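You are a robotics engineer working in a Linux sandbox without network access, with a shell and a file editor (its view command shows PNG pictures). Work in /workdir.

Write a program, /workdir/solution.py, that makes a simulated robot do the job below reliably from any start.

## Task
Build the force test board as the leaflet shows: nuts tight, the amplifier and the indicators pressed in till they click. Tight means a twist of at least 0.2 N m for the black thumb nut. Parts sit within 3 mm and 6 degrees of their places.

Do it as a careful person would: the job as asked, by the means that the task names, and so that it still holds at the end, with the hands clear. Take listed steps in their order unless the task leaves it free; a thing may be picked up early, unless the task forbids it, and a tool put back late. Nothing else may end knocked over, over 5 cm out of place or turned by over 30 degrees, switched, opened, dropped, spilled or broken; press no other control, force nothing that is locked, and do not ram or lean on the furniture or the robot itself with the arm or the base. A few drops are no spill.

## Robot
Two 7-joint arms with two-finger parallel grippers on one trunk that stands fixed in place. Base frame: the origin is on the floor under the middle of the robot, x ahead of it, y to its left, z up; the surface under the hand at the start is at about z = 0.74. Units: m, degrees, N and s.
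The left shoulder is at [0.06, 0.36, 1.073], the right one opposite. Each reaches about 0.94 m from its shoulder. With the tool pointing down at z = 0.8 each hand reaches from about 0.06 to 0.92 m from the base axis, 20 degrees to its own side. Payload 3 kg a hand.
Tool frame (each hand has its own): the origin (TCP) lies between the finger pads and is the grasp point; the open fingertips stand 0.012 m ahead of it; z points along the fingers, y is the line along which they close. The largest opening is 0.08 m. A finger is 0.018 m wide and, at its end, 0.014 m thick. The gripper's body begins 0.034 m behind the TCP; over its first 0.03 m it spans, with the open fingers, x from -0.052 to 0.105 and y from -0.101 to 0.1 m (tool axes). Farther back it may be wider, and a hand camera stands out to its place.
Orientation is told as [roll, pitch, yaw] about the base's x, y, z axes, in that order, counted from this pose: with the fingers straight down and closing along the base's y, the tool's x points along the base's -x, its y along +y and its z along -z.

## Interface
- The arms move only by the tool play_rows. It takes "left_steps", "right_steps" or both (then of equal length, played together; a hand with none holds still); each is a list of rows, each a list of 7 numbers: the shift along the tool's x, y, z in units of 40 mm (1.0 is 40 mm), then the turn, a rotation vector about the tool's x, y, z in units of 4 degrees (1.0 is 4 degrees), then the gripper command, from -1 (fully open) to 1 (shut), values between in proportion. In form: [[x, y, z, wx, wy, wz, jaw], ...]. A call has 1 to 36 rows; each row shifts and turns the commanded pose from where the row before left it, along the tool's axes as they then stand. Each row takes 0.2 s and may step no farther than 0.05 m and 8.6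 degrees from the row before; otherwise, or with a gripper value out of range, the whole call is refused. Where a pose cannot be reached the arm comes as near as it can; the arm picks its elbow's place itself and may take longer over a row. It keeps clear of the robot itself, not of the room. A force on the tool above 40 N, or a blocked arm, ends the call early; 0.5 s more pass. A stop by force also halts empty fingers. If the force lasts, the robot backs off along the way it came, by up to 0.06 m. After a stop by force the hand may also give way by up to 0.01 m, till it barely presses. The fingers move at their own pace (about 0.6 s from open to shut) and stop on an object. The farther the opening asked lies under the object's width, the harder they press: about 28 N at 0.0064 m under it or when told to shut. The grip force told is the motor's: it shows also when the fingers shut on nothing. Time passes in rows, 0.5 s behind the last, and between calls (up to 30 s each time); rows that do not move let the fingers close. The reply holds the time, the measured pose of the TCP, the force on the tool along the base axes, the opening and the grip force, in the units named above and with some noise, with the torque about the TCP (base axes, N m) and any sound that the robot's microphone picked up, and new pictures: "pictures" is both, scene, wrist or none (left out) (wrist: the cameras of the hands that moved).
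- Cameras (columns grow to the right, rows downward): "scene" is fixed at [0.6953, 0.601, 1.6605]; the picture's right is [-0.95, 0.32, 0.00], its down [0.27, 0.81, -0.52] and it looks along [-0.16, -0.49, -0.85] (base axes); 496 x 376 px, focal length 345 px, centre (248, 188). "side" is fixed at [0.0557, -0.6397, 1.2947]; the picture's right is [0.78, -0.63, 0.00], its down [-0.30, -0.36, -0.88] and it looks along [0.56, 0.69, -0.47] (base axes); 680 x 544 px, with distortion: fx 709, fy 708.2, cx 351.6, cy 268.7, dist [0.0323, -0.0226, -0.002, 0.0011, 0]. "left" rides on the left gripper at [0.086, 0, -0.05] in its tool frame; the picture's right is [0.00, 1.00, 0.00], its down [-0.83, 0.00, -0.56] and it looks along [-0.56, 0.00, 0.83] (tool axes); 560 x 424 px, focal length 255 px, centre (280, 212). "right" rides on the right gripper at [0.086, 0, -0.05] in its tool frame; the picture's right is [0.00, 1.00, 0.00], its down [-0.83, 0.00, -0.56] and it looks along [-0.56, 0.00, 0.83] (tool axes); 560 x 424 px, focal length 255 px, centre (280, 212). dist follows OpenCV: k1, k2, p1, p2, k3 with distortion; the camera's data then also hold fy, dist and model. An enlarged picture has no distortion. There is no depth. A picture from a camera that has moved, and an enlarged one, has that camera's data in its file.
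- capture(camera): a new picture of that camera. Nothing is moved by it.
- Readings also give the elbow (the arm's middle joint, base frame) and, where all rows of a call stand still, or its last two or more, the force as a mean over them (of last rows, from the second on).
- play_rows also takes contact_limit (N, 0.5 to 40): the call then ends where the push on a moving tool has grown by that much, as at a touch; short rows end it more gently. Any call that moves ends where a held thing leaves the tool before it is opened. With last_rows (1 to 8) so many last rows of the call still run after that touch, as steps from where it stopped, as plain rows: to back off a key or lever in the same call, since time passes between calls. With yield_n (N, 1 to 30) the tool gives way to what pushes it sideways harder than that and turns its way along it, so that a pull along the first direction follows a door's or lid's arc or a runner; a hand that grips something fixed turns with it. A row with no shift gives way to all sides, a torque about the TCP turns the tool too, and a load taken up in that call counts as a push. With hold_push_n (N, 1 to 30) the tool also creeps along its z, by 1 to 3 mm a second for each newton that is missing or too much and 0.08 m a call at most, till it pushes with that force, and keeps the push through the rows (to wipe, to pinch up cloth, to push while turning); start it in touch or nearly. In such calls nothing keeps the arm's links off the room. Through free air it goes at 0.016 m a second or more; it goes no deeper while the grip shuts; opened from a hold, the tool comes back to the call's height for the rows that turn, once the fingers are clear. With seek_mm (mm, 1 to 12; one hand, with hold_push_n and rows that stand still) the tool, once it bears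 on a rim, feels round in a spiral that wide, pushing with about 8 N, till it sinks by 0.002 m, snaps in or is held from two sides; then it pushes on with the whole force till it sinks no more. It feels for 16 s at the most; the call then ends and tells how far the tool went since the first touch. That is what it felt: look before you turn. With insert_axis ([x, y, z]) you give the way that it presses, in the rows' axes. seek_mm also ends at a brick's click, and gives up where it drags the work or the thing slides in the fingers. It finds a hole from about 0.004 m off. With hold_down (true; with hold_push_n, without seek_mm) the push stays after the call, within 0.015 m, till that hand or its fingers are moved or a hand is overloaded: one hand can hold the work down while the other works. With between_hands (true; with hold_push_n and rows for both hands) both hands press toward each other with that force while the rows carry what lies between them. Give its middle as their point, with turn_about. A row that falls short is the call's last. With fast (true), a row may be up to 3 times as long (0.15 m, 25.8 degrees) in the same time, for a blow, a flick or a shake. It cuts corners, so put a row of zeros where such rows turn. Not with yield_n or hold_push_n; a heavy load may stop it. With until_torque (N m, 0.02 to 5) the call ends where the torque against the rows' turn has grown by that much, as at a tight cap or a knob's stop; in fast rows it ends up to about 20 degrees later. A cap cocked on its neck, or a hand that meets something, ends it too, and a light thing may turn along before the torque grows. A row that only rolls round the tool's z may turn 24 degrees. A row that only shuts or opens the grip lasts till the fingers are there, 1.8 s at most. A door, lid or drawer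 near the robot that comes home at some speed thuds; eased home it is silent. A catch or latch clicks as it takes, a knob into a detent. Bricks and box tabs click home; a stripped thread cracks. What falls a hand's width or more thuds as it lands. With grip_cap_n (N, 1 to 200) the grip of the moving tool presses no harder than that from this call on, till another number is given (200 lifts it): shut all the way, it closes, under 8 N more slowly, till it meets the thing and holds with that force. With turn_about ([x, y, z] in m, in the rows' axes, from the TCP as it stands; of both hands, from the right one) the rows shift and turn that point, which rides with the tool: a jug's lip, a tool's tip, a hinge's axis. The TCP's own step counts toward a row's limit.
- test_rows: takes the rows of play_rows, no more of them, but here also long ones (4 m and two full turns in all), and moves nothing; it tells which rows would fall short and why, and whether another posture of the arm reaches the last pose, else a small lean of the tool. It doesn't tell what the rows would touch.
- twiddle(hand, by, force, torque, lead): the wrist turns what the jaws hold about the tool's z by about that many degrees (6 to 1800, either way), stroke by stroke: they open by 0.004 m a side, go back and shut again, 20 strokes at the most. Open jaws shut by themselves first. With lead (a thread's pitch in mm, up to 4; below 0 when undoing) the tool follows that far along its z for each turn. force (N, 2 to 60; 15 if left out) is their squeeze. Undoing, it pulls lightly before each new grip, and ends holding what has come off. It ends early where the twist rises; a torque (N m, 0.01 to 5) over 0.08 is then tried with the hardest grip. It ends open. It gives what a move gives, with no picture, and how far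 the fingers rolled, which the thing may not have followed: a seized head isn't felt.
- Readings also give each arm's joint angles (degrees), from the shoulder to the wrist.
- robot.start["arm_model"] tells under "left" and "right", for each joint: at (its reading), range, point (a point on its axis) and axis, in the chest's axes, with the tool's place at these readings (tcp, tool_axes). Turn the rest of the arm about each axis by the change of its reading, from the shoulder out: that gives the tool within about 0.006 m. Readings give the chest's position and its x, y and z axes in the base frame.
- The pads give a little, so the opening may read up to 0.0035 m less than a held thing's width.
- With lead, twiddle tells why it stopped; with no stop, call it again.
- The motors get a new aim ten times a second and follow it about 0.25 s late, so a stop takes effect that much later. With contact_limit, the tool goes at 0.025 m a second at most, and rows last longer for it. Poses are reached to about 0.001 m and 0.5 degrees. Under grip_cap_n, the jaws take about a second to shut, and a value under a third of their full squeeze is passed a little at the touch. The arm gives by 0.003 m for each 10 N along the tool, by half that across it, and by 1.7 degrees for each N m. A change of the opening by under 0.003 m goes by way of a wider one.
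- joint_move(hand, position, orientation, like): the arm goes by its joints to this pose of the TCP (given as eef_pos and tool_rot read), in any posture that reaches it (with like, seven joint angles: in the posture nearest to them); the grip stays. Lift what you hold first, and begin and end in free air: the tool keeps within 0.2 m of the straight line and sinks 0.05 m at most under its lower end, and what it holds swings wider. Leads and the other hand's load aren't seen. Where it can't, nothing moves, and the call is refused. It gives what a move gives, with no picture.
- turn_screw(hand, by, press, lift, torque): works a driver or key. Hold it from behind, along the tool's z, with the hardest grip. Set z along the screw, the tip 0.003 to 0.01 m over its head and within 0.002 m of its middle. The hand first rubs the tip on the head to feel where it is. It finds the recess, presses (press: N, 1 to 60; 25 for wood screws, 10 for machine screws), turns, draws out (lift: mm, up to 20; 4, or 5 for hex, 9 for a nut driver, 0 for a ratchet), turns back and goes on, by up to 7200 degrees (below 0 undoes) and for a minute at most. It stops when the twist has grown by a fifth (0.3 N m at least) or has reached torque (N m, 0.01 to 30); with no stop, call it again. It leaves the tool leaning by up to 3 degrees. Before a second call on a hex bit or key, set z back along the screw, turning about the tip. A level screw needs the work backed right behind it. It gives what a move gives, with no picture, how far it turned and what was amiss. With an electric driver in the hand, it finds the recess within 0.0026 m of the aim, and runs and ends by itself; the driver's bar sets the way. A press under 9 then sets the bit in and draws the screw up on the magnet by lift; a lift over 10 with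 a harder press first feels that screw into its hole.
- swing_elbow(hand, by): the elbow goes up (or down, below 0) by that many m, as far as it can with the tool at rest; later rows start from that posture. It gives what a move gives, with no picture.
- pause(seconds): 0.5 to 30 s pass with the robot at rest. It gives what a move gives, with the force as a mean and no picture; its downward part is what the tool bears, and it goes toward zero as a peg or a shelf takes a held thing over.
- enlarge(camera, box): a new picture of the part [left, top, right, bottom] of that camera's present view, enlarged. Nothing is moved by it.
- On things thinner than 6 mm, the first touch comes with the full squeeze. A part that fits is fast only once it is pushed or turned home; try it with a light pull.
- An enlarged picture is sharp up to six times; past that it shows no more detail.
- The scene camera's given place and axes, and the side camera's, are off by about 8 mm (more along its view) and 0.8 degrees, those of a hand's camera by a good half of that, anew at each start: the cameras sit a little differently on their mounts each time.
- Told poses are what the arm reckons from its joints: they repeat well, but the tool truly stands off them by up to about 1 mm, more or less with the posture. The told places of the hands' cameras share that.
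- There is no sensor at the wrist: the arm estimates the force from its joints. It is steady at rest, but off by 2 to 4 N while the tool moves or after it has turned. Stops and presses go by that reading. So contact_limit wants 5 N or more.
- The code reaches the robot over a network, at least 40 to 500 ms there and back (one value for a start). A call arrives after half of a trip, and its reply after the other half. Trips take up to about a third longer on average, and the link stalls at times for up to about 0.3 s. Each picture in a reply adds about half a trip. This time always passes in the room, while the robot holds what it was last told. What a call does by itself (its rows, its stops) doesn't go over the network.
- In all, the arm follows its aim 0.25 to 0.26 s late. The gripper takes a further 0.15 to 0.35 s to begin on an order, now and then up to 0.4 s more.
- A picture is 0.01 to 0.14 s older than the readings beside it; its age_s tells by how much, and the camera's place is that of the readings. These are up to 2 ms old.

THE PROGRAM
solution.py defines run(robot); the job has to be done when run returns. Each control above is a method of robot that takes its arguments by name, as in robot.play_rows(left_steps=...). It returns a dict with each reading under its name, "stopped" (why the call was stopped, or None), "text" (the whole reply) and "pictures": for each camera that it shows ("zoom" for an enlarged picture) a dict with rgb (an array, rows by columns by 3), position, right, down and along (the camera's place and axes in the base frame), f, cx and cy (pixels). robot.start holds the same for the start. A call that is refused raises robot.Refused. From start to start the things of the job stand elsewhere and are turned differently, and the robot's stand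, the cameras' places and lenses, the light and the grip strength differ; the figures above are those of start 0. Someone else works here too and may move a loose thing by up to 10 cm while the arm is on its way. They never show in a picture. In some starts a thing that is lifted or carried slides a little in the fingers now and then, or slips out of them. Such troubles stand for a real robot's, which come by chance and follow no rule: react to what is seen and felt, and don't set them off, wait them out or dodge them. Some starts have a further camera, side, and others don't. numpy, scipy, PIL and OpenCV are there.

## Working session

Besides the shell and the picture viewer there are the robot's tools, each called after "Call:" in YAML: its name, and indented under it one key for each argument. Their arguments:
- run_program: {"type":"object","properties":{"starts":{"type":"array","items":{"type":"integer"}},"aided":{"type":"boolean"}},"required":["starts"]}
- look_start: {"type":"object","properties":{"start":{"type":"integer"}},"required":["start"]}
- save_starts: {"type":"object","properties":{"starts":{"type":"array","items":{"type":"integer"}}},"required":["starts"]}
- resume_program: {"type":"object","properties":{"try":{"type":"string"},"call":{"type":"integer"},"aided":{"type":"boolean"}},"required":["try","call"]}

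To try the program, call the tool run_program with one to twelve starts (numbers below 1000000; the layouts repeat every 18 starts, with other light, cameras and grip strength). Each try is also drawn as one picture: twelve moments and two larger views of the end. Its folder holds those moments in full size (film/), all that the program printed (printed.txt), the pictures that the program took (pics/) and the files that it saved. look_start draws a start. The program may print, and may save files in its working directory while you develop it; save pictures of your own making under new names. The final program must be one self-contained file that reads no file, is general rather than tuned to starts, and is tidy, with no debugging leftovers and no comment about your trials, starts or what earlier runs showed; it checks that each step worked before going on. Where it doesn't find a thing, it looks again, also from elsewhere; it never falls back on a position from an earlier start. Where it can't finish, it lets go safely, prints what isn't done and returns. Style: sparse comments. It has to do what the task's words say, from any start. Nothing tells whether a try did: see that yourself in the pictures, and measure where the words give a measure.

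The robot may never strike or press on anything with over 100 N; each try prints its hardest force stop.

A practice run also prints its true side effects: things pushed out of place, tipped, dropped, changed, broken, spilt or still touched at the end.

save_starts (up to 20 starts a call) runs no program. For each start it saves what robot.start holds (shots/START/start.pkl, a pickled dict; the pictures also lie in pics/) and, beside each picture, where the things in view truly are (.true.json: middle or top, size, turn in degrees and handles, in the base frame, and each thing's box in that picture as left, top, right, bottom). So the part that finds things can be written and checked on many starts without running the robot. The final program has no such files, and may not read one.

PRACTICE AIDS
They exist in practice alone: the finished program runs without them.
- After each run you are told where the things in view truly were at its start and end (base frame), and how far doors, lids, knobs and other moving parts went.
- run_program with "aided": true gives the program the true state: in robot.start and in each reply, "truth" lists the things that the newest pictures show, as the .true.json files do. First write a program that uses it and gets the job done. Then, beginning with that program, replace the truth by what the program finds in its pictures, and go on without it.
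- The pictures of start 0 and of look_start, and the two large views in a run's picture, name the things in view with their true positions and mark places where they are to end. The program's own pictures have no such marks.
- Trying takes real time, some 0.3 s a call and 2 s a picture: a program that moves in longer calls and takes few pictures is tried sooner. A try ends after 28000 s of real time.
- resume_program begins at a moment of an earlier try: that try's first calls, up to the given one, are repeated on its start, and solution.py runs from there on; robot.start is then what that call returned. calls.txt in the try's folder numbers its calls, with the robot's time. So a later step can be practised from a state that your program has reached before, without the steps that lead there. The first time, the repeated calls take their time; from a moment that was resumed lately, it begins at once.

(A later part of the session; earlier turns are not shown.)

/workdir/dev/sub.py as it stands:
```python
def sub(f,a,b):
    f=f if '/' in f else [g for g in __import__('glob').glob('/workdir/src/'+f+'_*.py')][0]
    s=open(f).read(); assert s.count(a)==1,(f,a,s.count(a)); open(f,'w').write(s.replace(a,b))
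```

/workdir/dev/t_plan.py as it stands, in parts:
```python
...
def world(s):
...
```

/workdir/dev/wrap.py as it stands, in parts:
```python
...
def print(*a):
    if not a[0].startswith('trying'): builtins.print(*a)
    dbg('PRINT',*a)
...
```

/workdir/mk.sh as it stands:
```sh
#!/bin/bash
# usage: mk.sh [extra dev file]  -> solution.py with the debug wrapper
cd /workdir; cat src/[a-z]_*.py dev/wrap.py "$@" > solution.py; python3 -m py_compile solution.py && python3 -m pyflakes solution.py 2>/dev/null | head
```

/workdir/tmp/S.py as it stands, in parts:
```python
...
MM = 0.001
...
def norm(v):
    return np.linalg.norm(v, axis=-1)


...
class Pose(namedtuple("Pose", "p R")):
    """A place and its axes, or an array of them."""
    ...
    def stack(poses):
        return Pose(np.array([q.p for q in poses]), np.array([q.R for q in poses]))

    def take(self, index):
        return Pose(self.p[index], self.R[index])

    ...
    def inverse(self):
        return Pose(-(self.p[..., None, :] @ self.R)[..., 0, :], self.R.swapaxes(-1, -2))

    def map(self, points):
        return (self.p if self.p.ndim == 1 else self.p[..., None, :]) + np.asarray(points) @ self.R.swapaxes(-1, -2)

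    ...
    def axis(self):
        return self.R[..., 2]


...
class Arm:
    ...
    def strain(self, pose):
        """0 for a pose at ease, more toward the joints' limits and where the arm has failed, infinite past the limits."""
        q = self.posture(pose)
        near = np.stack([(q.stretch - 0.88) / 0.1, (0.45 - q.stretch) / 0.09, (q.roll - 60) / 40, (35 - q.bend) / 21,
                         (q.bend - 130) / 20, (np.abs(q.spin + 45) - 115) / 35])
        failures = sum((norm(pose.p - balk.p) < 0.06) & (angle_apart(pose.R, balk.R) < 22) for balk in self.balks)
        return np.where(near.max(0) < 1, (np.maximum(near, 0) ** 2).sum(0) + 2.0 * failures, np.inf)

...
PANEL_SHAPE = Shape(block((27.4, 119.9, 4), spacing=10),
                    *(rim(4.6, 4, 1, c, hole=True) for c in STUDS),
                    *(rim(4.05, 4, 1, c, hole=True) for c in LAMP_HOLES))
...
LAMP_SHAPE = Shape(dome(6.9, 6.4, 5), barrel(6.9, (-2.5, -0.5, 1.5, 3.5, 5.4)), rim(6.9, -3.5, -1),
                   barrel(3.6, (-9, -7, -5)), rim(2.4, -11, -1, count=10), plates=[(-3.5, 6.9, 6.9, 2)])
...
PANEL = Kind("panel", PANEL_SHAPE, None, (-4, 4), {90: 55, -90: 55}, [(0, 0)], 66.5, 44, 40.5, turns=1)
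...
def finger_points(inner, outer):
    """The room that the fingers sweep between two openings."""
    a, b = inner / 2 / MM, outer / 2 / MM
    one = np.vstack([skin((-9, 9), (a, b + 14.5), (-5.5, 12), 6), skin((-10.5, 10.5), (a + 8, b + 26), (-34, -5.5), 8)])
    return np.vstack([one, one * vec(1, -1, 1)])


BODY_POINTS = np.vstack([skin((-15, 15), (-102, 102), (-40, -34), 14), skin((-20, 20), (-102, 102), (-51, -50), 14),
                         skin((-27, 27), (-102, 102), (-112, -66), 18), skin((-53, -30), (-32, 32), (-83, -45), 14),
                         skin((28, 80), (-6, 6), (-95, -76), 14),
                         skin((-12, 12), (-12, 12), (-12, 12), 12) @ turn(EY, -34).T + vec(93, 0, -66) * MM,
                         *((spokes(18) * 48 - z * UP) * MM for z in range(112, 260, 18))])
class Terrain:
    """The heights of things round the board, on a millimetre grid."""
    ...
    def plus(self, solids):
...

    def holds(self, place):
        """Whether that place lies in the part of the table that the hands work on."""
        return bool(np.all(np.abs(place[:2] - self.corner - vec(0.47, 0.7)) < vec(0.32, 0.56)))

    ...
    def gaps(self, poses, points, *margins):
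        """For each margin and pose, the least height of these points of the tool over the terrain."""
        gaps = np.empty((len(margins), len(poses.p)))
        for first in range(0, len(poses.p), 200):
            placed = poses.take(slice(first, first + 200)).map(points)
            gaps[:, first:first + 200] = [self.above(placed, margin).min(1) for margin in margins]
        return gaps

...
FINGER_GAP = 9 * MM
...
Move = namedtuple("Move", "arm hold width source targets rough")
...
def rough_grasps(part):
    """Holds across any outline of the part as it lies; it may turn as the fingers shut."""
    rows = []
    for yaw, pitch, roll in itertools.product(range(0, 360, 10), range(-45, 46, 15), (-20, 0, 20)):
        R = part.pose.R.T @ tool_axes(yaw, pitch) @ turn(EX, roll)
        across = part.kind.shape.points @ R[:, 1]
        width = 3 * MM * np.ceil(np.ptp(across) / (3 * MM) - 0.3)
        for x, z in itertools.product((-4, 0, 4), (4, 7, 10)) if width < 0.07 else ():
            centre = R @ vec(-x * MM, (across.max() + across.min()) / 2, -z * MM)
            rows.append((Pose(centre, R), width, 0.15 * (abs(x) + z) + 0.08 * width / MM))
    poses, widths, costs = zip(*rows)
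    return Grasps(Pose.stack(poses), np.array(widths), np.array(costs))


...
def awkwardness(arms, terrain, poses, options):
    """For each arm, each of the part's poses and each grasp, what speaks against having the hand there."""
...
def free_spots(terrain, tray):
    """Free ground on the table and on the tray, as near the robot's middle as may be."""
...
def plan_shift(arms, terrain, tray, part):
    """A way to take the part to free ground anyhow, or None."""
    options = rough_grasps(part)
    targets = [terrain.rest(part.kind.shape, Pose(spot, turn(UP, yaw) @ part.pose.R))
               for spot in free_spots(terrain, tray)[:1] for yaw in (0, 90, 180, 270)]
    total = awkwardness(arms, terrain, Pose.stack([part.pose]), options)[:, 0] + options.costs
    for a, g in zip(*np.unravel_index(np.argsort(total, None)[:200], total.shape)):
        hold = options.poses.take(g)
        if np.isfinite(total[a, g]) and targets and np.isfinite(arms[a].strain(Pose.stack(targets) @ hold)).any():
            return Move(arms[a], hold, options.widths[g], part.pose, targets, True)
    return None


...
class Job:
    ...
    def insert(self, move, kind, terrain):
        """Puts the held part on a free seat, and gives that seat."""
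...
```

View /workdir/tmp/m.png

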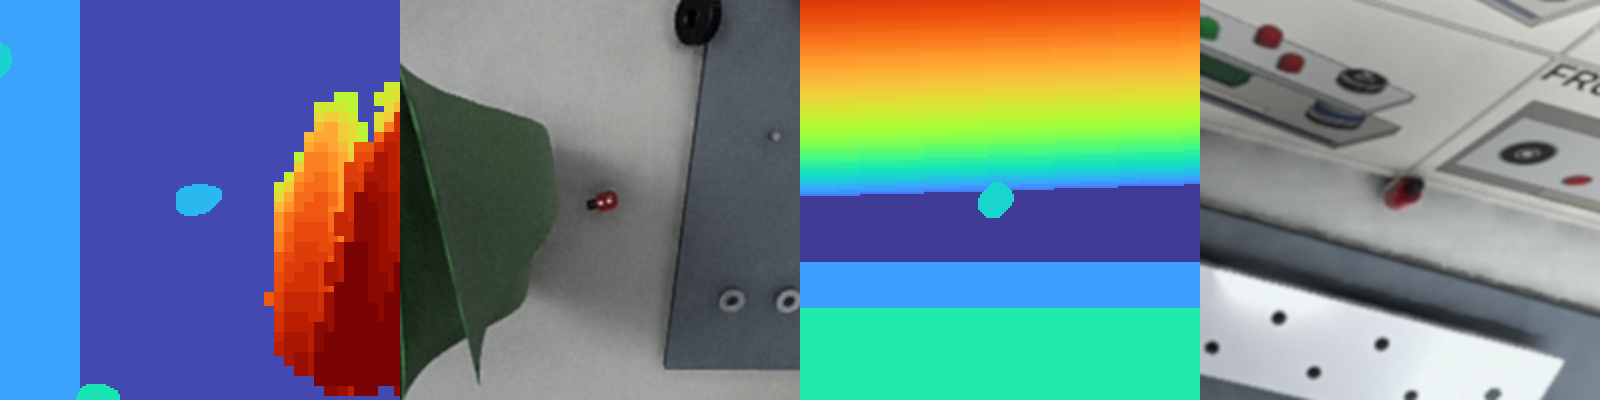

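```bash
cd /workdir; cat > tmp/d1.py <<'EOF'
import sys; sys.path.insert(0,'/workdir/dev')
from t_plan import *
for s,st,d in ((2,56,(34,-448)),(6,60,(206,-15))):
    arms,tray,room,parts,leaf=world(s); p=min(parts,key=lambda p:norm((p.pose.p-tray.p)[:2]*1e3-d))
    T=room.plus([q.points for q in parts if q is not p and q.kind.shape is LAMP_SHAPE]+[(tray@PANEL.seats[0]).map(PANEL_SHAPE.points)])
    print(tray.p,p.pose.p, free_spots(T,tray))
    o=rough_grasps(p); tools=p.pose@o.poses
    st=np.array([a.strain(tools) for a in arms]).min(0); fin=np.zeros(len(st))
    for w in set(o.widths):
        k=o.widths==w; fin[k]=T.gaps(tools.take(k),finger_points(w,w+FINGER_GAP),2)[0]/MM
    body=T.gaps(tools,BODY_POINTS,7)[0]/MM
    print(len(st),np.isfinite(st).sum(),(fin>1.8).sum(),(body>3).sum(),((fin>1.8)&(body>3)).sum(),((fin>1.8)&(body>3)&np.isfinite(st)).sum())
    for k in np.argsort(-np.minimum(fin,body-1.2)+100*~np.isfinite(st))[:4]: print(np.round([st[k],fin[k],body[k],o.widths[k]*1e3],1),np.round(tools.axis[k]*100),np.round(tools.R[k][:,1]*100),o.poses.take(k).inverse().p*1e3)
EOF
python3 tmp/d1.py
```

```text
[ 0.6 -0.1  0.8] [ 0.7 -0.6  0.7] [array([0.5, 0. , 0.7]), array([0.6, 0. , 0.8])]
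6804 4206 258 0 0 0
[ 0.1  2.1  1.2 18. ] [ -0. -71. -71.] [-100.    0.   -0.] [-4.  -0.5 10. ]
[ 0.   2.1  1.2 18. ] [-12. -70. -71.] [-98.  17.  -0.] [-4.  -0.8 10. ]
[ 0.   2.1  1.2 18. ] [-24. -66. -71.] [-94.  34.  -0.] [-4.  -0.9 10. ]
[ 0.4  2.1  1.2 24. ] [-54. -45. -71.] [-64.  77.  -0.] [-4.  -0.1 10. ]
[0.6 0.1 0.8] [0.8 0.1 0.8] [array([ 0.5, -0. ,  0.7]), array([ 0.6, -0.2,  0.7])]
6804 1119 0 21 0 0
[ 0.9  1.3  5.9 18. ] [ 50.  -0. -87.] [   0. -100.   -0.] [ 4.   0.6 10. ]
[ 0.9  1.3  2.3 18. ] [ 50.  -0. -87.] [ -0. 100.   0.] [-4.  -0.6 10. ]
[ 0.9 -0.1  3.1 18. ] [ 26.  -0. -97.] [ -0. 100.   0.] [-4.  -0.6 10. ]
[ 0.9 -4.6  4.3 18. ] [ 50.  -0. -87.] [ -0. 100.   0.] [-0.  -0.6 10. ]
```

```bash
cd /workdir; cat > tmp/e4.py <<'EOF'
import sys; sys.path.insert(0,'/workdir/dev')
from sub import sub
sub('f','itertools.product(range(0, 360, 10), range(-45, 46, 15), (-20, 0, 20)):','itertools.product(range(0, 360, 10), range(-54, 55, 6), (-20, 0, 20)):')
sub('f','''        for x, z in itertools.product((-4, 0, 4), (4, 7, 10)) if width < 0.07 else ():
''','''        for x, z in itertools.product((-5, 0, 5), (5, 10)) if width < 0.07 else ():
''')
sub('f','''    total = awkwardness(arms, terrain, Pose.stack([part.pose]), options)[:, 0] + options.costs
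    for a, g in zip(*np.unravel_index(np.argsort(total, None)[:200], total.shape)):
        hold = options.poses.take(g)
        if np.isfinite(total[a, g]) and targets and np.isfinite(arms[a].strain(Pose.stack(targets) @ hold)).any():
            return Move(arms[a], hold, options.widths[g], part.pose, targets, True)
    return None
''','''    for _ in range(3 if targets else 0):
        total = awkwardness(arms, terrain, Pose.stack([part.pose]), options)[:, 0] + options.costs
        for a, g in zip(*np.unravel_index(np.argsort(total, None)[:200], total.shape)):
            hold = options.poses.take(g)
            if np.isfinite(total[a, g] + arms[a].strain(Pose.stack(targets) @ hold).min()):
                return Move(arms[a], hold, options.widths[g], part.pose, targets, True)
        terrain = terrain.shaved()
    return None
''')
sub('d','''    def holds(self, place):''','''    def shaved(self):
        """The same with less of a margin round things."""
        return Terrain(self.corner, cv2.erode(self.height, np.ones((3, 3), np.uint8)) - 0.6 * MM)

    def holds(self, place):''')
EOF
python3 tmp/e4.py; time python3 dev/t_plan.py 2 6 7 8 0 1 3 4 5
```

```text
2 | nut | [ -73 -397   -8] | t52 h-90 | 2s | r w27 p-49 tilt3 c0.7
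2 | indi | [  34 -448  -13] | t90 h105 | 3s | ROUGH r w15 p-48 tilt42 cinf | 
2 | indi | [-141 -214  -13] | t90 h-5 | 13s | r w14 p-75 tilt15 c0.1 | -> [-49 180] t90 | r w14 p-41 tilt49 c1.2
6 | indi | [206 -15  -9] | t146 h140 | 2s | ROUGH l w18 p129 tilt24 cinf | 
7 | spac | [-95 204  -8] | t90 h180 | 1s | l w24 p-53 tilt37 c0.7
7 | indi | [ 190 -148  -13] | t90 h-130 | 1s | ROUGH l w21 p72 tilt18 c0.0 | 
7 | indi | [  45 -434   -9] | t0 h0 | 1s | r w14 p37 tilt37 c1.2
8 | indi | [  43 -437   -9] | t0 h0 | 1s | r w14 p37 tilt37 c1.2
8 | indi | [  98 -441  -13] | t90 h120 | 2s | ROUGH r w18 p-60 tilt30 c0.2 | 
0 | indi | [ 227 -208  -13] | t90 h-175 | 11s | r w14 p-53 tilt37 c0.4 | -> [-159  -90] t90 | r w14 p-41 tilt49 c2.0
1 | ampl | [  51 -422   -8] | t0 h0 | 0s | r w30 p30 tilt30 c1.2
1 | indi | [ -54 -445  -13] | t90 h90 | 11s | r w14 p-45 tilt45 c2.6 | -> [-160 -119] t90 | r w14 p-41 tilt49 c2.0
1 | indi | [186  55 -13] | t90 h-175 | 11s | l w14 p75 tilt15 c2.4 | -> [ -50 -259] t90 | l w14 p-41 tilt49 c0.9
4 | ampl | [  -1 -425   -8] | t0 h0 | 0s | r w52 p41 tilt41 c0.3
4 | indi | [-190   26  -13] | t90 h-0 | 11s | r w14 p-90 tilt0 c0.0 | -> [ -49 -260] t90 | l w14 p-41 tilt49 c0.9
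4 | indi | [-141 -376  -13] | t90 h-5 | 13s | l w14 p-105 tilt15 c0.1 | -> [-159  -60] t90 | l w14 p-41 tilt49 c2.0
5 | nut | [ 210 -383  -13] | t180 h170 | 14s | r w27 p150 tilt30 c1.6 | -> [ -49 -260] t90 | r w27 p-49 tilt41 c0.0
5 | indi | [   4 -439   -9] | t0 h0 | 2s | l w14 p-30 tilt30 c2.0
real	2m11.743s
user	2m11.590s
sys	0m0.264s
```

```bash
cd /workdir; ./mk.sh; free -m; (for i in $(seq 1 200); do free -m | awk 'NR==2{print $3}'; sleep 30; done > tmp/mem.txt 2>&1 &) ; echo ok
```

```text
               total        used        free      shared  buff/cache   available
Mem:            3984         337        3518          13         355        3647
Swap:              0           0           0
ok
```

Call:
run_program:
  starts: [63,64,65,66,67,68,69,70,71,72]

```text
start 63: the program ran to its end; ended at 907 s after 442 calls; force stops 0; side effects: none; picture: runs/016_start63/film.png
truly, at the start (base frame, m): rubber damper middle [0.479, 0.346, 0.745], turned 70.0 degrees; load cell middle [0.764, 0.344, 0.758], turned 40.0 degrees; brass spacer middle [0.463, 0.22, 0.744], turned -7.0 degrees; rubber damper middle [0.687, 0.449, 0.754], turned 74.0 degrees; load cell middle [0.761, 0.44, 0.758], turned -85.0 degrees; brass spacer middle [0.604, 0.331, 0.754], turned 83.0 degrees; white lamp panel middle [0.715, 0.055, 0.766], turned -90.0 degrees; black thumb nut middle [0.494, -0.314, 0.75], turned -24.0 degrees; black thumb nut middle [0.645, -0.179, 0.757], turned 149.0 degrees; green amplifier middle [0.478, -0.188, 0.752], turned 47.0 degrees; red indicator middle [0.492, 0.078, 0.751], turned 162.0 degrees; red indicator middle [0.609, -0.128, 0.761], turned 19.0 degrees; green indicator middle [0.584, -0.33, 0.761], turned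 156.0 degrees; red indicator middle [0.551, -0.168, 0.761], turned -99.0 degrees; red indicator middle [0.586, -0.296, 0.761], turned 40.0 degrees; force board base middle [0.59, 0.055, 0.786], turned -90.0 degrees
truly, at the end (base frame, m): rubber damper middle [0.589, -0.041, 0.767], turned 106.0 degrees; load cell middle [0.59, 0.149, 0.78], turned 7.0 degrees; brass spacer middle [0.59, 0.15, 0.792], turned -38.0 degrees; rubber damper middle [0.589, 0.149, 0.767], turned 64.0 degrees; load cell middle [0.59, -0.041, 0.78], turned -126.0 degrees; brass spacer middle [0.589, -0.04, 0.792], turned 27.0 degrees; white lamp panel middle [0.589, 0.054, 0.801], turned -90.0 degrees; black thumb nut middle [0.589, -0.041, 0.812], turned 66.0 degrees; black thumb nut middle [0.59, 0.149, 0.812], turned 168.0 degrees; green amplifier middle [0.589, 0.054, 0.776], turned 90.0 degrees; red indicator middle [0.577, 0.108, 0.809], turned 78.0 degrees; red indicator middle [0.601, 0.027, 0.809], turned 18.0 degrees; green indicator middle [0.577, 0.054, 0.809], turned -176.0 degrees; red indicator middle [0.601, 0.081, 0.809], turned -63.0 degrees; red indicator middle [0.577, 0.0, 0.809], turned 24.0 degrees
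The board is built.

start 64: the program ran to its end; ended at 1278 s after 620 calls; force stops 0; side effects: none; picture: runs/016_start64/film.png
truly, at the start (base frame, m): rubber damper middle [0.75, 0.179, 0.755], turned 44.0 degrees; load cell middle [0.65, 0.407, 0.754], turned -119.0 degrees; brass spacer middle [0.692, 0.179, 0.754], turned -144.0 degrees; rubber damper middle [0.499, 0.359, 0.753], turned -83.0 degrees; load cell middle [0.712, 0.309, 0.758], turned 143.0 degrees; brass spacer middle [0.578, 0.382, 0.754], turned 165.0 degrees; white lamp panel middle [0.715, 0.005, 0.766], turned -90.0 degrees; black thumb nut middle [0.733, -0.221, 0.757], turned 12.0 degrees; black thumb nut middle [0.566, -0.235, 0.757], turned -17.0 degrees; green amplifier middle [0.67, -0.256, 0.762], turned 87.0 degrees; red indicator middle [0.777, -0.351, 0.751], turned -28.0 degrees; red indicator middle [0.659, -0.405, 0.751], turned 46.0 degrees; green indicator middle [0.395, -0.337, 0.747], turned -79.0 degrees; red indicator middle [0.649, -0.11, 0.761], turned 0.0 degrees; red indicator middle [0.734, -0.349, 0.761], turned -76.0 degrees; force board base middle [0.59, 0.005, 0.786], turned -90.0 degrees
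truly, at the end (base frame, m): rubber damper middle [0.59, -0.09, 0.767], turned -5.0 degrees; load cell middle [0.589, -0.09, 0.78], turned 163.0 degrees; brass spacer middle [0.591, 0.099, 0.792], turned -154.0 degrees; rubber damper middle [0.591, 0.1, 0.767], turned -8.0 degrees; load cell middle [0.591, 0.1, 0.78], turned 104.0 degrees; brass spacer middle [0.59, -0.09, 0.792], turned 145.0 degrees; white lamp panel middle [0.59, 0.005, 0.801], turned -91.0 degrees; black thumb nut middle [0.591, 0.1, 0.812], turned -19.0 degrees; black thumb nut middle [0.589, -0.09, 0.812], turned -47.0 degrees; green amplifier middle [0.59, 0.005, 0.776], turned 90.0 degrees; red indicator middle [0.603, 0.031, 0.809], turned -27.0 degrees; red indicator middle [0.602, -0.023, 0.809], turned 115.0 degrees; green indicator middle [0.578, 0.005, 0.809], turned 72.0 degrees; red indicator middle [0.579, 0.059, 0.809], turned 112.0 degrees; red indicator middle [0.577, -0.049, 0.809], turned -69.0 degrees
The board is built.

start 65: the program ran to its end; ended at 1020 s after 540 calls; force stops 1, the hardest at 40 N; side effects: none; picture: runs/016_start65/film.png
truly, at the start (base frame, m): rubber damper middle [0.775, 0.372, 0.751], turned 5.0 degrees; load cell middle [0.562, 0.486, 0.758], turned 68.0 degrees; brass spacer middle [0.647, 0.391, 0.754], turned 172.0 degrees; rubber damper middle [0.743, 0.307, 0.755], turned -105.0 degrees; load cell middle [0.516, 0.377, 0.758], turned 75.0 degrees; brass spacer middle [0.666, 0.458, 0.754], turned -179.0 degrees; white lamp panel middle [0.715, 0.105, 0.766], turned -90.0 degrees; black thumb nut middle [0.773, -0.187, 0.752], turned -165.0 degrees; black thumb nut middle [0.755, -0.083, 0.757],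 turned -141.0 degrees; green amplifier middle [0.489, -0.277, 0.755], turned -62.0 degrees; red indicator middle [0.608, -0.156, 0.761], turned -88.0 degrees; red indicator middle [0.523, -0.063, 0.761], turned -133.0 degrees; green indicator middle [0.575, -0.306, 0.751], turned -63.0 degrees; red indicator middle [0.523, 0.009, 0.761], turned 175.0 degrees; red indicator middle [0.783, -0.24, 0.751], turned 113.0 degrees; force board base middle [0.59, 0.105, 0.786], turned -90.0 degrees
truly, at the end (base frame, m): rubber damper middle [0.591, 0.201, 0.767], turned -85.0 degrees; load cell middle [0.591, 0.201, 0.78], turned 47.0 degrees; brass spacer middle [0.591, 0.201, 0.792], turned -180.0 degrees; rubber damper middle [0.589, 0.011, 0.767], turned -118.0 degrees; load cell middle [0.59, 0.011, 0.78], turned 56.0 degrees; brass spacer middle [0.59, 0.011, 0.792], turned 107.0 degrees; white lamp panel middle [0.59, 0.105, 0.801], turned -91.0 degrees; black thumb nut middle [0.589, 0.011, 0.812], turned -96.0 degrees; black thumb nut middle [0.591, 0.201, 0.812], turned -138.0 degrees; green amplifier middle [0.59, 0.106, 0.776], turned -90.0 degrees; red indicator middle [0.602, 0.078, 0.809], turned -65.0 degrees; red indicator middle [0.579, 0.159, 0.809], turned -126.0 degrees; green indicator middle [0.578, 0.105, 0.809], turned -1.0 degrees; red indicator middle [0.602, 0.132, 0.809], turned -172.0 degrees; red indicator middle [0.577, 0.051, 0.809], turned 44.0 degrees
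The board is built.

start 66: the program ran to its end; ended at 914 s after 442 calls; force stops 0; side effects: none; picture: runs/016_start66/film.png
truly, at the start (base frame, m): rubber damper middle [0.501, 0.157, 0.753], turned 62.0 degrees; load cell middle [0.515, 0.386, 0.758], turned 46.0 degrees; brass spacer middle [0.66, 0.592, 0.754], turned 171.0 degrees; rubber damper middle [0.429, 0.371, 0.745], turned -65.0 degrees; load cell middle [0.785, 0.506, 0.748], turned 18.0 degrees; brass spacer middle [0.649, 0.515, 0.754], turned 175.0 degrees; white lamp panel middle [0.715, 0.205, 0.766], turned -90.0 degrees; black thumb nut middle [0.547, 0.048, 0.757], turned 75.0 degrees; black thumb nut middle [0.718, -0.221, 0.747], turned -145.0 degrees; green amplifier middle [0.769, -0.132, 0.757], turned -29.0 degrees; red indicator middle [0.667, 0.098, 0.761], turned -179.0 degrees; red indicator middle [0.527, -0.044, 0.761], turned -173.0 degrees; green indicator middle [0.648, 0.027, 0.761], turned 168.0 degrees; red indicator middle [0.647, -0.144, 0.761], turned -24.0 degrees; red indicator middle [0.624, -0.2, 0.751], turned 86.0 degrees; force board base middle [0.59, 0.205, 0.786], turned -90.0 degrees
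truly, at the end (base frame, m): rubber damper middle [0.589, 0.111, 0.767], turned 58.0 degrees; load cell middle [0.589, 0.301, 0.78], turned 23.0 degrees; brass spacer middle [0.589, 0.301, 0.792], turned -59.0 degrees; rubber damper middle [0.589, 0.301, 0.767], turned -84.0 degrees; load cell middle [0.589, 0.111, 0.78], turned -95.0 degrees; brass spacer middle [0.589, 0.111, 0.792], turned 130.0 degrees; white lamp panel middle [0.588, 0.207, 0.801], turned -90.0 degrees; black thumb nut middle [0.589, 0.111, 0.812], turned 39.0 degrees; black thumb nut middle [0.589, 0.301, 0.812], turned -54.0 degrees; green amplifier middle [0.589, 0.206, 0.776], turned 90.0 degrees; red indicator middle [0.576, 0.261, 0.809], turned 143.0 degrees; red indicator middle [0.6, 0.18, 0.809], turned 147.0 degrees; green indicator middle [0.576, 0.207, 0.809], turned 167.0 degrees; red indicator middle [0.576, 0.153, 0.809], turned 20.0 degrees; red indicator middle [0.6, 0.234, 0.809], turned 56.0 degrees
The board is built.

start 67: the program ran to its end; ended at 872 s after 349 calls; force stops 0; side effects: none; picture: runs/016_start67/film.png
truly, at the start (base frame, m): rubber damper middle [0.511, 0.355, 0.755], turned -180.0 degrees; load cell middle [0.631, 0.622, 0.748], turned -54.0 degrees; brass spacer middle [0.703, 0.564, 0.754], turned -85.0 degrees; rubber damper middle [0.519, 0.423, 0.755], turned -31.0 degrees; load cell middle [0.761, 0.533, 0.758], turned 72.0 degrees; brass spacer middle [0.659, 0.314, 0.754], turned 72.0 degrees; white lamp panel middle [0.715, 0.205, 0.766], turned -90.0 degrees; black thumb nut middle [0.781, -0.051, 0.747], turned 82.0 degrees; black thumb nut middle [0.663, -0.222, 0.747], turned 23.0 degrees; green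 amplifier middle [0.477, 0.26, 0.752], turned 22.0 degrees; red indicator middle [0.653, -0.061, 0.761], turned -51.0 degrees; red indicator middle [0.59, -0.232, 0.751], turned 106.0 degrees; green indicator middle [0.538, -0.161, 0.761], turned 135.0 degrees; red indicator middle [0.506, 0.0, 0.761], turned 3.0 degrees; red indicator middle [0.522, -0.213, 0.751], turned -21.0 degrees; force board base middle [0.59, 0.205, 0.786], turned -90.0 degrees
truly, at the end (base frame, m): rubber damper middle [0.511, 0.355, 0.755], turned -180.0 degrees; load cell middle [0.631, 0.622, 0.748], turned -54.0 degrees; brass spacer middle [0.703, 0.564, 0.754], turned -85.0 degrees; rubber damper middle [0.519, 0.423, 0.755], turned -30.0 degrees; load cell middle [0.761, 0.533, 0.758], turned 73.0 degrees; brass spacer middle [0.659, 0.314, 0.754], turned 72.0 degrees; white lamp panel middle [0.715, 0.205, 0.766], turned -90.0 degrees; black thumb nut middle [0.781, -0.051, 0.747], turned 82.0 degrees; black thumb nut middle [0.663, -0.222, 0.747], turned 23.0 degrees; green amplifier middle [0.59, 0.205, 0.776], turned 90.0 degrees; red indicator middle [0.653, -0.061, 0.761], turned -51.0 degrees; red indicator middle [0.59, -0.232, 0.751], turned 106.0 degrees; green indicator middle [0.538, -0.161, 0.761], turned 135.0 degrees; red indicator middle [0.506, 0.0, 0.761], turned 3.0 degrees; red indicator middle [0.522, -0.213, 0.751], turned -21.0 degrees
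Stopped: gave up on the rubber damper. Not done: rubber damper, rubber damper, load cell, load cell, brass spacer, brass spacer, panel, thumb nut, thumb nut, green indicator, red indicator, red indicator, red indicator, red indicator.

start 68: the program ran to its end; ended at 1099 s after 541 calls; force stops 0; side effects: none; picture: runs/016_start68/film.png
truly, at the start (base frame, m): rubber damper middle [0.512, -0.016, 0.745], turned 76.0 degrees; load cell middle [0.581, 0.447, 0.758], turned 130.0 degrees; brass spacer middle [0.831, 0.432, 0.744], turned -15.0 degrees; rubber damper middle [0.671, 0.385, 0.755], turned 154.0 degrees; load cell middle [0.536, 0.272, 0.748], turned 71.0 degrees; brass spacer middle [0.67, 0.472, 0.754], turned 103.0 degrees; white lamp panel middle [0.765, 0.105, 0.766], turned -90.0 degrees; black thumb nut middle [0.539, 0.122, 0.747], turned -143.0 degrees; black thumb nut middle [0.639, -0.336, 0.747], turned 86.0 degrees; green amplifier middle [0.548, -0.299, 0.752], turned 133.0 degrees; red indicator middle [0.689, -0.252, 0.761], turned 149.0 degrees; red indicator middle [0.712, 0.045, 0.761], turned -9.0 degrees; green indicator middle [0.691, -0.334, 0.751], turned -177.0 degrees; red indicator middle [0.829, -0.239, 0.751], turned 10.0 degrees; red indicator middle [0.797, -0.264, 0.761], turned -2.0 degrees; force board base middle [0.64, 0.105, 0.786], turned -90.0 degrees
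truly, at the end (base frame, m): rubber damper middle [0.638, 0.011, 0.767], turned 85.0 degrees; load cell middle [0.64, 0.201, 0.78], turned 149.0 degrees; brass spacer middle [0.639, 0.01, 0.792], turned -102.0 degrees; rubber damper middle [0.64, 0.201, 0.767], turned 130.0 degrees; load cell middle [0.639, 0.011, 0.78], turned 98.0 degrees; brass spacer middle [0.64, 0.201, 0.792], turned 109.0 degrees; white lamp panel middle [0.639, 0.107, 0.801], turned -90.0 degrees; black thumb nut middle [0.639, 0.011, 0.812], turned 178.0 degrees; black thumb nut middle [0.64, 0.201, 0.812], turned 141.0 degrees; green amplifier middle [0.639, 0.106, 0.776], turned -90.0 degrees; red indicator middle [0.628, 0.053, 0.809], turned 163.0 degrees; red indicator middle [0.651, 0.134, 0.809], turned -7.0 degrees; green indicator middle [0.627, 0.107, 0.809], turned -80.0 degrees; red indicator middle [0.651, 0.08, 0.809], turned 8.0 degrees; red indicator middle [0.627, 0.161, 0.809], turned 49.0 degrees
The board is built.

start 69: the program ran to its end; ended at 982 s after 508 calls; force stops 0; side effects: none; picture: runs/016_start69/film.png
truly, at the start (base frame, m): rubber damper middle [0.624, 0.27, 0.755], turned -70.0 degrees; load cell middle [0.487, 0.295, 0.753], turned 88.0 degrees; brass spacer middle [0.807, 0.378, 0.744], turned -74.0 degrees; rubber damper middle [0.501, 0.15, 0.753], turned -12.0 degrees; load cell middle [0.779, 0.438, 0.753], turned -167.0 degrees; brass spacer middle [0.726, 0.413, 0.754], turned -36.0 degrees; white lamp panel middle [0.715, 0.105, 0.766], turned -90.0 degrees; black thumb nut middle [0.731, -0.088, 0.757], turned 161.0 degrees; black thumb nut middle [0.677, -0.282, 0.757], turned 20.0 degrees; green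 amplifier middle [0.504, -0.07, 0.757], turned 12.0 degrees; red indicator middle [0.483, -0.124, 0.751], turned -91.0 degrees; red indicator middle [0.524, -0.125, 0.761], turned -145.0 degrees; green indicator middle [0.677, -0.327, 0.751], turned -175.0 degrees; red indicator middle [0.78, 0.05, 0.751], turned -9.0 degrees; red indicator middle [0.814, -0.129, 0.751], turned -108.0 degrees; force board base middle [0.59, 0.105, 0.786], turned -90.0 degrees
truly, at the end (base frame, m): rubber damper middle [0.589, 0.01, 0.767], turned -70.0 degrees; load cell middle [0.591, 0.199, 0.78], turned 98.0 degrees; brass spacer middle [0.589, 0.01, 0.792], turned -62.0 degrees; rubber damper middle [0.591, 0.201, 0.767], turned 5.0 degrees; load cell middle [0.589, 0.01, 0.78], turned 100.0 degrees; brass spacer middle [0.591, 0.201, 0.792], turned -56.0 degrees; white lamp panel middle [0.59, 0.105, 0.801], turned -91.0 degrees; black thumb nut middle [0.589, 0.01, 0.812], turned 120.0 degrees; black thumb nut middle [0.591, 0.2, 0.812], turned 26.0 degrees; green amplifier middle [0.59, 0.105, 0.776], turned 90.0 degrees; red indicator middle [0.577, 0.051, 0.809], turned -22.0 degrees; red indicator middle [0.579, 0.159, 0.809], turned -116.0 degrees; green indicator middle [0.578, 0.105, 0.809], turned -113.0 degrees; red indicator middle [0.603, 0.132, 0.809], turned -20.0 degrees; red indicator middle [0.602, 0.078, 0.809], turned -39.0 degrees
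The board is built.

start 70: the program ran to its end; ended at 1006 s after 447 calls; force stops 0; side effects: none; picture: runs/016_start70/film.png
truly, at the start (base frame, m): rubber damper middle [0.476, 0.303, 0.745], turned -3.0 degrees; load cell middle [0.594, 0.396, 0.758], turned -84.0 degrees; brass spacer middle [0.64, 0.467, 0.754], turned 37.0 degrees; rubber damper middle [0.706, 0.342, 0.755], turned -14.0 degrees; load cell middle [0.792, 0.411, 0.748], turned -21.0 degrees; brass spacer middle [0.775, 0.21, 0.75], turned 72.0 degrees; white lamp panel middle [0.715, 0.105, 0.766], turned -90.0 degrees; black thumb nut middle [0.543, -0.322, 0.747], turned 46.0 degrees; black thumb nut middle [0.518, 0.018, 0.757], turned -44.0 degrees; green amplifier middle [0.569, -0.263, 0.762], turned 150.0 degrees; red indicator middle [0.615, -0.334, 0.751], turned -34.0 degrees; red indicator middle [0.521, -0.062, 0.761], turned -177.0 degrees; green indicator middle [0.777, -0.072, 0.751], turned 10.0 degrees; red indicator middle [0.639, -0.111, 0.761], turned 143.0 degrees; red indicator middle [0.486, 0.079, 0.751], turned -22.0 degrees; force board base middle [0.59, 0.105, 0.786], turned -90.0 degrees
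truly, at the end (base frame, m): rubber damper middle [0.591, 0.2, 0.767], turned -9.0 degrees; load cell middle [0.59, 0.201, 0.78], turned -123.0 degrees; brass spacer middle [0.591, 0.2, 0.792], turned 8.0 degrees; rubber damper middle [0.589, 0.01, 0.767], turned -67.0 degrees; load cell middle [0.59, 0.01, 0.78], turned -90.0 degrees; brass spacer middle [0.589, 0.01, 0.792], turned -96.0 degrees; white lamp panel middle [0.589, 0.105, 0.801], turned -90.0 degrees; black thumb nut middle [0.589, 0.01, 0.812], turned 52.0 degrees; black thumb nut middle [0.59, 0.2, 0.812], turned -56.0 degrees; red indicator middle [0.577, 0.052, 0.809], turned 29.0 degrees; red indicator middle [0.577, 0.16, 0.809], turned -99.0 degrees; green indicator middle [0.577, 0.106, 0.809], turned 12.0 degrees; red indicator middle [0.601, 0.078, 0.809], turned 156.0 degrees; red indicator middle [0.601, 0.132, 0.809], turned 1.0 degrees
The board is built.

start 71: the program ran to its end; ended at 945 s after 466 calls; force stops 1, the hardest at 40 N; side effects: none; picture: runs/016_start71/film.png
truly, at the start (base frame, m): rubber damper middle [0.577, 0.387, 0.755], turned 172.0 degrees; load cell middle [0.804, 0.367, 0.758], turned 12.0 degrees; brass spacer middle [0.734, 0.418, 0.754], turned 118.0 degrees; rubber damper middle [0.715, 0.266, 0.755], turned 89.0 degrees; load cell middle [0.587, 0.246, 0.758], turned -8.0 degrees; brass spacer middle [0.621, 0.434, 0.754], turned -177.0 degrees; white lamp panel middle [0.765, 0.055, 0.766], turned -90.0 degrees; black thumb nut middle [0.613, -0.373, 0.747], turned -146.0 degrees; black thumb nut middle [0.765, -0.375, 0.747], turned 58.0 degrees; green amplifier middle [0.684, -0.356, 0.752], turned 38.0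 degrees; red indicator middle [0.784, -0.209, 0.761], turned 159.0 degrees; red indicator middle [0.546, -0.066, 0.751], turned 143.0 degrees; green indicator middle [0.637, -0.295, 0.761], turned -164.0 degrees; red indicator middle [0.666, -0.231, 0.761], turned 12.0 degrees; red indicator middle [0.833, -0.104, 0.751], turned -86.0 degrees; force board base middle [0.64, 0.055, 0.786], turned -90.0 degrees
truly, at the end (base frame, m): rubber damper middle [0.639, -0.04, 0.767], turned 141.0 degrees; load cell middle [0.638, -0.04, 0.78], turned -58.0 degrees; brass spacer middle [0.639, -0.04, 0.792], turned 141.0 degrees; rubber damper middle [0.64, 0.15, 0.767], turned 92.0 degrees; load cell middle [0.64, 0.15, 0.78], turned -11.0 degrees; brass spacer middle [0.64, 0.15, 0.792], turned 150.0 degrees; white lamp panel middle [0.639, 0.056, 0.801], turned -90.0 degrees; black thumb nut middle [0.639, -0.04, 0.812], turned 162.0 degrees; black thumb nut middle [0.64, 0.15, 0.812], turned 111.0 degrees; green amplifier middle [0.64, 0.055, 0.776], turned 90.0 degrees; red indicator middle [0.651, 0.028, 0.809], turned 139.0 degrees; red indicator middle [0.627, 0.11, 0.809], turned 60.0 degrees; green indicator middle [0.627, 0.056, 0.809], turned 157.0 degrees; red indicator middle [0.651, 0.082, 0.809], turned -15.0 degrees; red indicator middle [0.627, 0.002, 0.809], turned -13.0 degrees
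The board is built.

start 72: the program ran to its end; ended at 940 s after 487 calls; force stops 0; side effects: none; picture: runs/016_start72/film.png
truly, at the start (base frame, m): rubber damper middle [0.487, 0.003, 0.75], turned 37.0 degrees; load cell middle [0.547, 0.37, 0.758], turned -56.0 degrees; brass spacer middle [0.602, 0.261, 0.754], turned -75.0 degrees; rubber damper middle [0.489, 0.16, 0.75], turned -1.0 degrees; load cell middle [0.783, 0.432, 0.748], turned 74.0 degrees; brass spacer middle [0.655, 0.315, 0.754], turned -109.0 degrees; white lamp panel middle [0.715, 0.105, 0.766], turned -90.0 degrees; black thumb nut middle [0.615, -0.219, 0.757], turned -158.0 degrees; black thumb nut middle [0.625, -0.158, 0.757], turned -88.0 degrees; green amplifier middle [0.488, -0.253, 0.752], turned 75.0 degrees; red indicator middle [0.666, -0.195, 0.761], turned -98.0 degrees; red indicator middle [0.741, -0.171, 0.761], turned 137.0 degrees; green indicator middle [0.665, 0.024, 0.761], turned 151.0 degrees; red indicator middle [0.707, -0.321, 0.751], turned -130.0 degrees; red indicator middle [0.818, -0.103, 0.747], turned -86.0 degrees; force board base middle [0.59, 0.105, 0.786], turned -90.0 degrees
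truly, at the end (base frame, m): rubber damper middle [0.589, 0.01, 0.767], turned 30.0 degrees; load cell middle [0.59, 0.201, 0.78], turned -49.0 degrees; brass spacer middle [0.589, 0.01, 0.792], turned -150.0 degrees; rubber damper middle [0.59, 0.2, 0.767], turned -4.0 degrees; load cell middle [0.59, 0.01, 0.78], turned 108.0 degrees; brass spacer middle [0.59, 0.2, 0.792], turned -110.0 degrees; white lamp panel middle [0.589, 0.105, 0.801], turned -90.0 degrees; black thumb nut middle [0.59, 0.2, 0.812], turned 100.0 degrees; black thumb nut middle [0.589, 0.01, 0.812], turned -92.0 degrees; green amplifier middle [0.59, 0.105, 0.776], turned 90.0 degrees; red indicator middle [0.601, 0.132, 0.809], turned -113.0 degrees; red indicator middle [0.577, 0.159, 0.809], turned -120.0 degrees; green indicator middle [0.577, 0.105, 0.809], turned 157.0 degrees; red indicator middle [0.577, 0.051, 0.809], turned -134.0 degrees; red indicator middle [0.601, 0.078, 0.809], turned -91.0 degrees
The board is built.
```

```bash
cd /workdir; cp -r src src_016; sort -n tmp/mem.txt | tail -1; for s in $(seq 63 72); do echo "== $s $(tail -1 runs/016_start$s/log.txt)"; grep "PRINT\|UNWIND\|FAILED\|WRAPERR\|ROUGH" runs/016_start$s/log.txt | grep -v "board is built" | cut -c1-150 | head -12; done
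```

```text
2200
== 63  907.0 END cpu 67.45 MB 270
== 64 1278.0 END cpu 165.3 MB 272
 238.2 PRINT trying again: the load cell isn't where it was seen
 331.7 PRINT trying again: the brass spacer has moved
 363.2 PRINT trying again: the thumb nut isn't where it was seen
 391.1 PRINT trying again: no room for the fingers round the brass spacer
 458.2 PRINT trying again: the brass spacer has slipped out
 556.7 PRINT trying again: the brass spacer isn't where it was seen
 563.1 PRINT trying again: the brass spacer isn't where it was seen
 642.0 PRINT trying again: the thumb nut isn't where it was seen
 649.2 PRINT trying again: the thumb nut isn't where it was seen
 655.9 PRINT trying again: the thumb nut isn't where it was seen
 668.7 PRINT trying again: the thumb nut isn't where it was seen
 681.2 PRINT trying again: the thumb nut isn't where it was seen
== 65 1020.0 END cpu 124.6 MB 273
 459.4 PRINT trying again: the thumb nut isn't where it was seen
 916.9 PRINT trying again: the red indicator isn't home
== 66  913.4 END cpu 71.4 MB 277
== 67  872.0 END cpu 515.7 MB 287
 115.2 PRINT trying again: the rubber damper isn't where it was seen
 184.5 PRINT trying again: the rubber damper isn't where it was seen
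 189.6 PRINT trying again: the rubber damper isn't where it was seen
 222.6 PRINT trying again: the rubber damper isn't where it was seen
 256.6 PRINT trying again: the thumb nut isn't where it was seen
 280.0 PRINT trying again: the thumb nut isn't where it was seen
 298.0 PRINT trying again: the thumb nut isn't where it was seen
 389.1 PRINT trying again: the rubber damper isn't where it was seen
 420.8 PRINT trying again: the rubber damper isn't where it was seen
 425.6 PRINT trying again: the rubber damper isn't where it was seen
 452.9 PRINT trying again: the rubber damper isn't where it was seen
 458.0 PRINT trying again: the rubber damper isn't where it was seen
== 68 1098.8 END cpu 86.41 MB 268
 147.2 PRINT trying again: no room to let go of the amplifier as it is held
 170.4 PRINT trying again: no room to let go of the amplifier as it is held
 194.5 PRINT trying again: no room to let go of the amplifier as it is held
 275.7 PRINT trying again: the rubber damper has moved
 472.8 PRINT trying again: the brass spacer isn't where it was seen
 493.8 PRINT trying again: the brass spacer isn't where it was seen
 570.6 PRINT trying again: the thumb nut isn't where it was seen
 578.2 PRINT trying again: the thumb nut isn't where it was seen
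== 69  982.3 END cpu 98.95 MB 270
 364.2 PRINT trying again: the thumb nut isn't where it was seen
 389.9 PRINT trying again: the thumb nut isn't where it was seen
 696.8  go FAILED right the hand was stopped on its way ([578.8 104.6 845.5] t150 h-31 y-31) at ([598.6 13.7 860.2] t151 h-40 y-40) strain 0 [0.83, 42
 696.8 PRINT trying again: the hand was stopped on its way
 706.5  UNWIND right  [-16.8, -41.4, -7.0, 151.3, -5.2, 69.8, -20.1]
 706.5  go FAILED right the hand didn't get there ([704.1 -95.8 823.0] t140 h-60 y-60) at ([360.5 -500.2 1102.9] t180 h-90 y180) strain 2 [0.86, 49.91
 711.6  plan right w15 pitch-25 at [-0.0 -0.2 10.0] tilt18 yaw-90 ROUGH to ([-159.9 -90.1 -10.6] t43 h-80 y100) strain 1.1 crowd 0.0
 917.4 PRINT trying again: no place to look from
== 70 1005.8 END cpu 70.27 MB 283
 252.3 PRINT trying again: the load cell has moved
== 71  945.3 END cpu 72.13 MB 274
== 72  940.5 END cpu 89.54 MB 278
 132.9 PRINT trying again: the rubber damper isn't where it was seen
 226.1 PRINT trying again: the load cell isn't where it was seen
 412.1 PRINT trying again: the thumb nut isn't where it was seen
```

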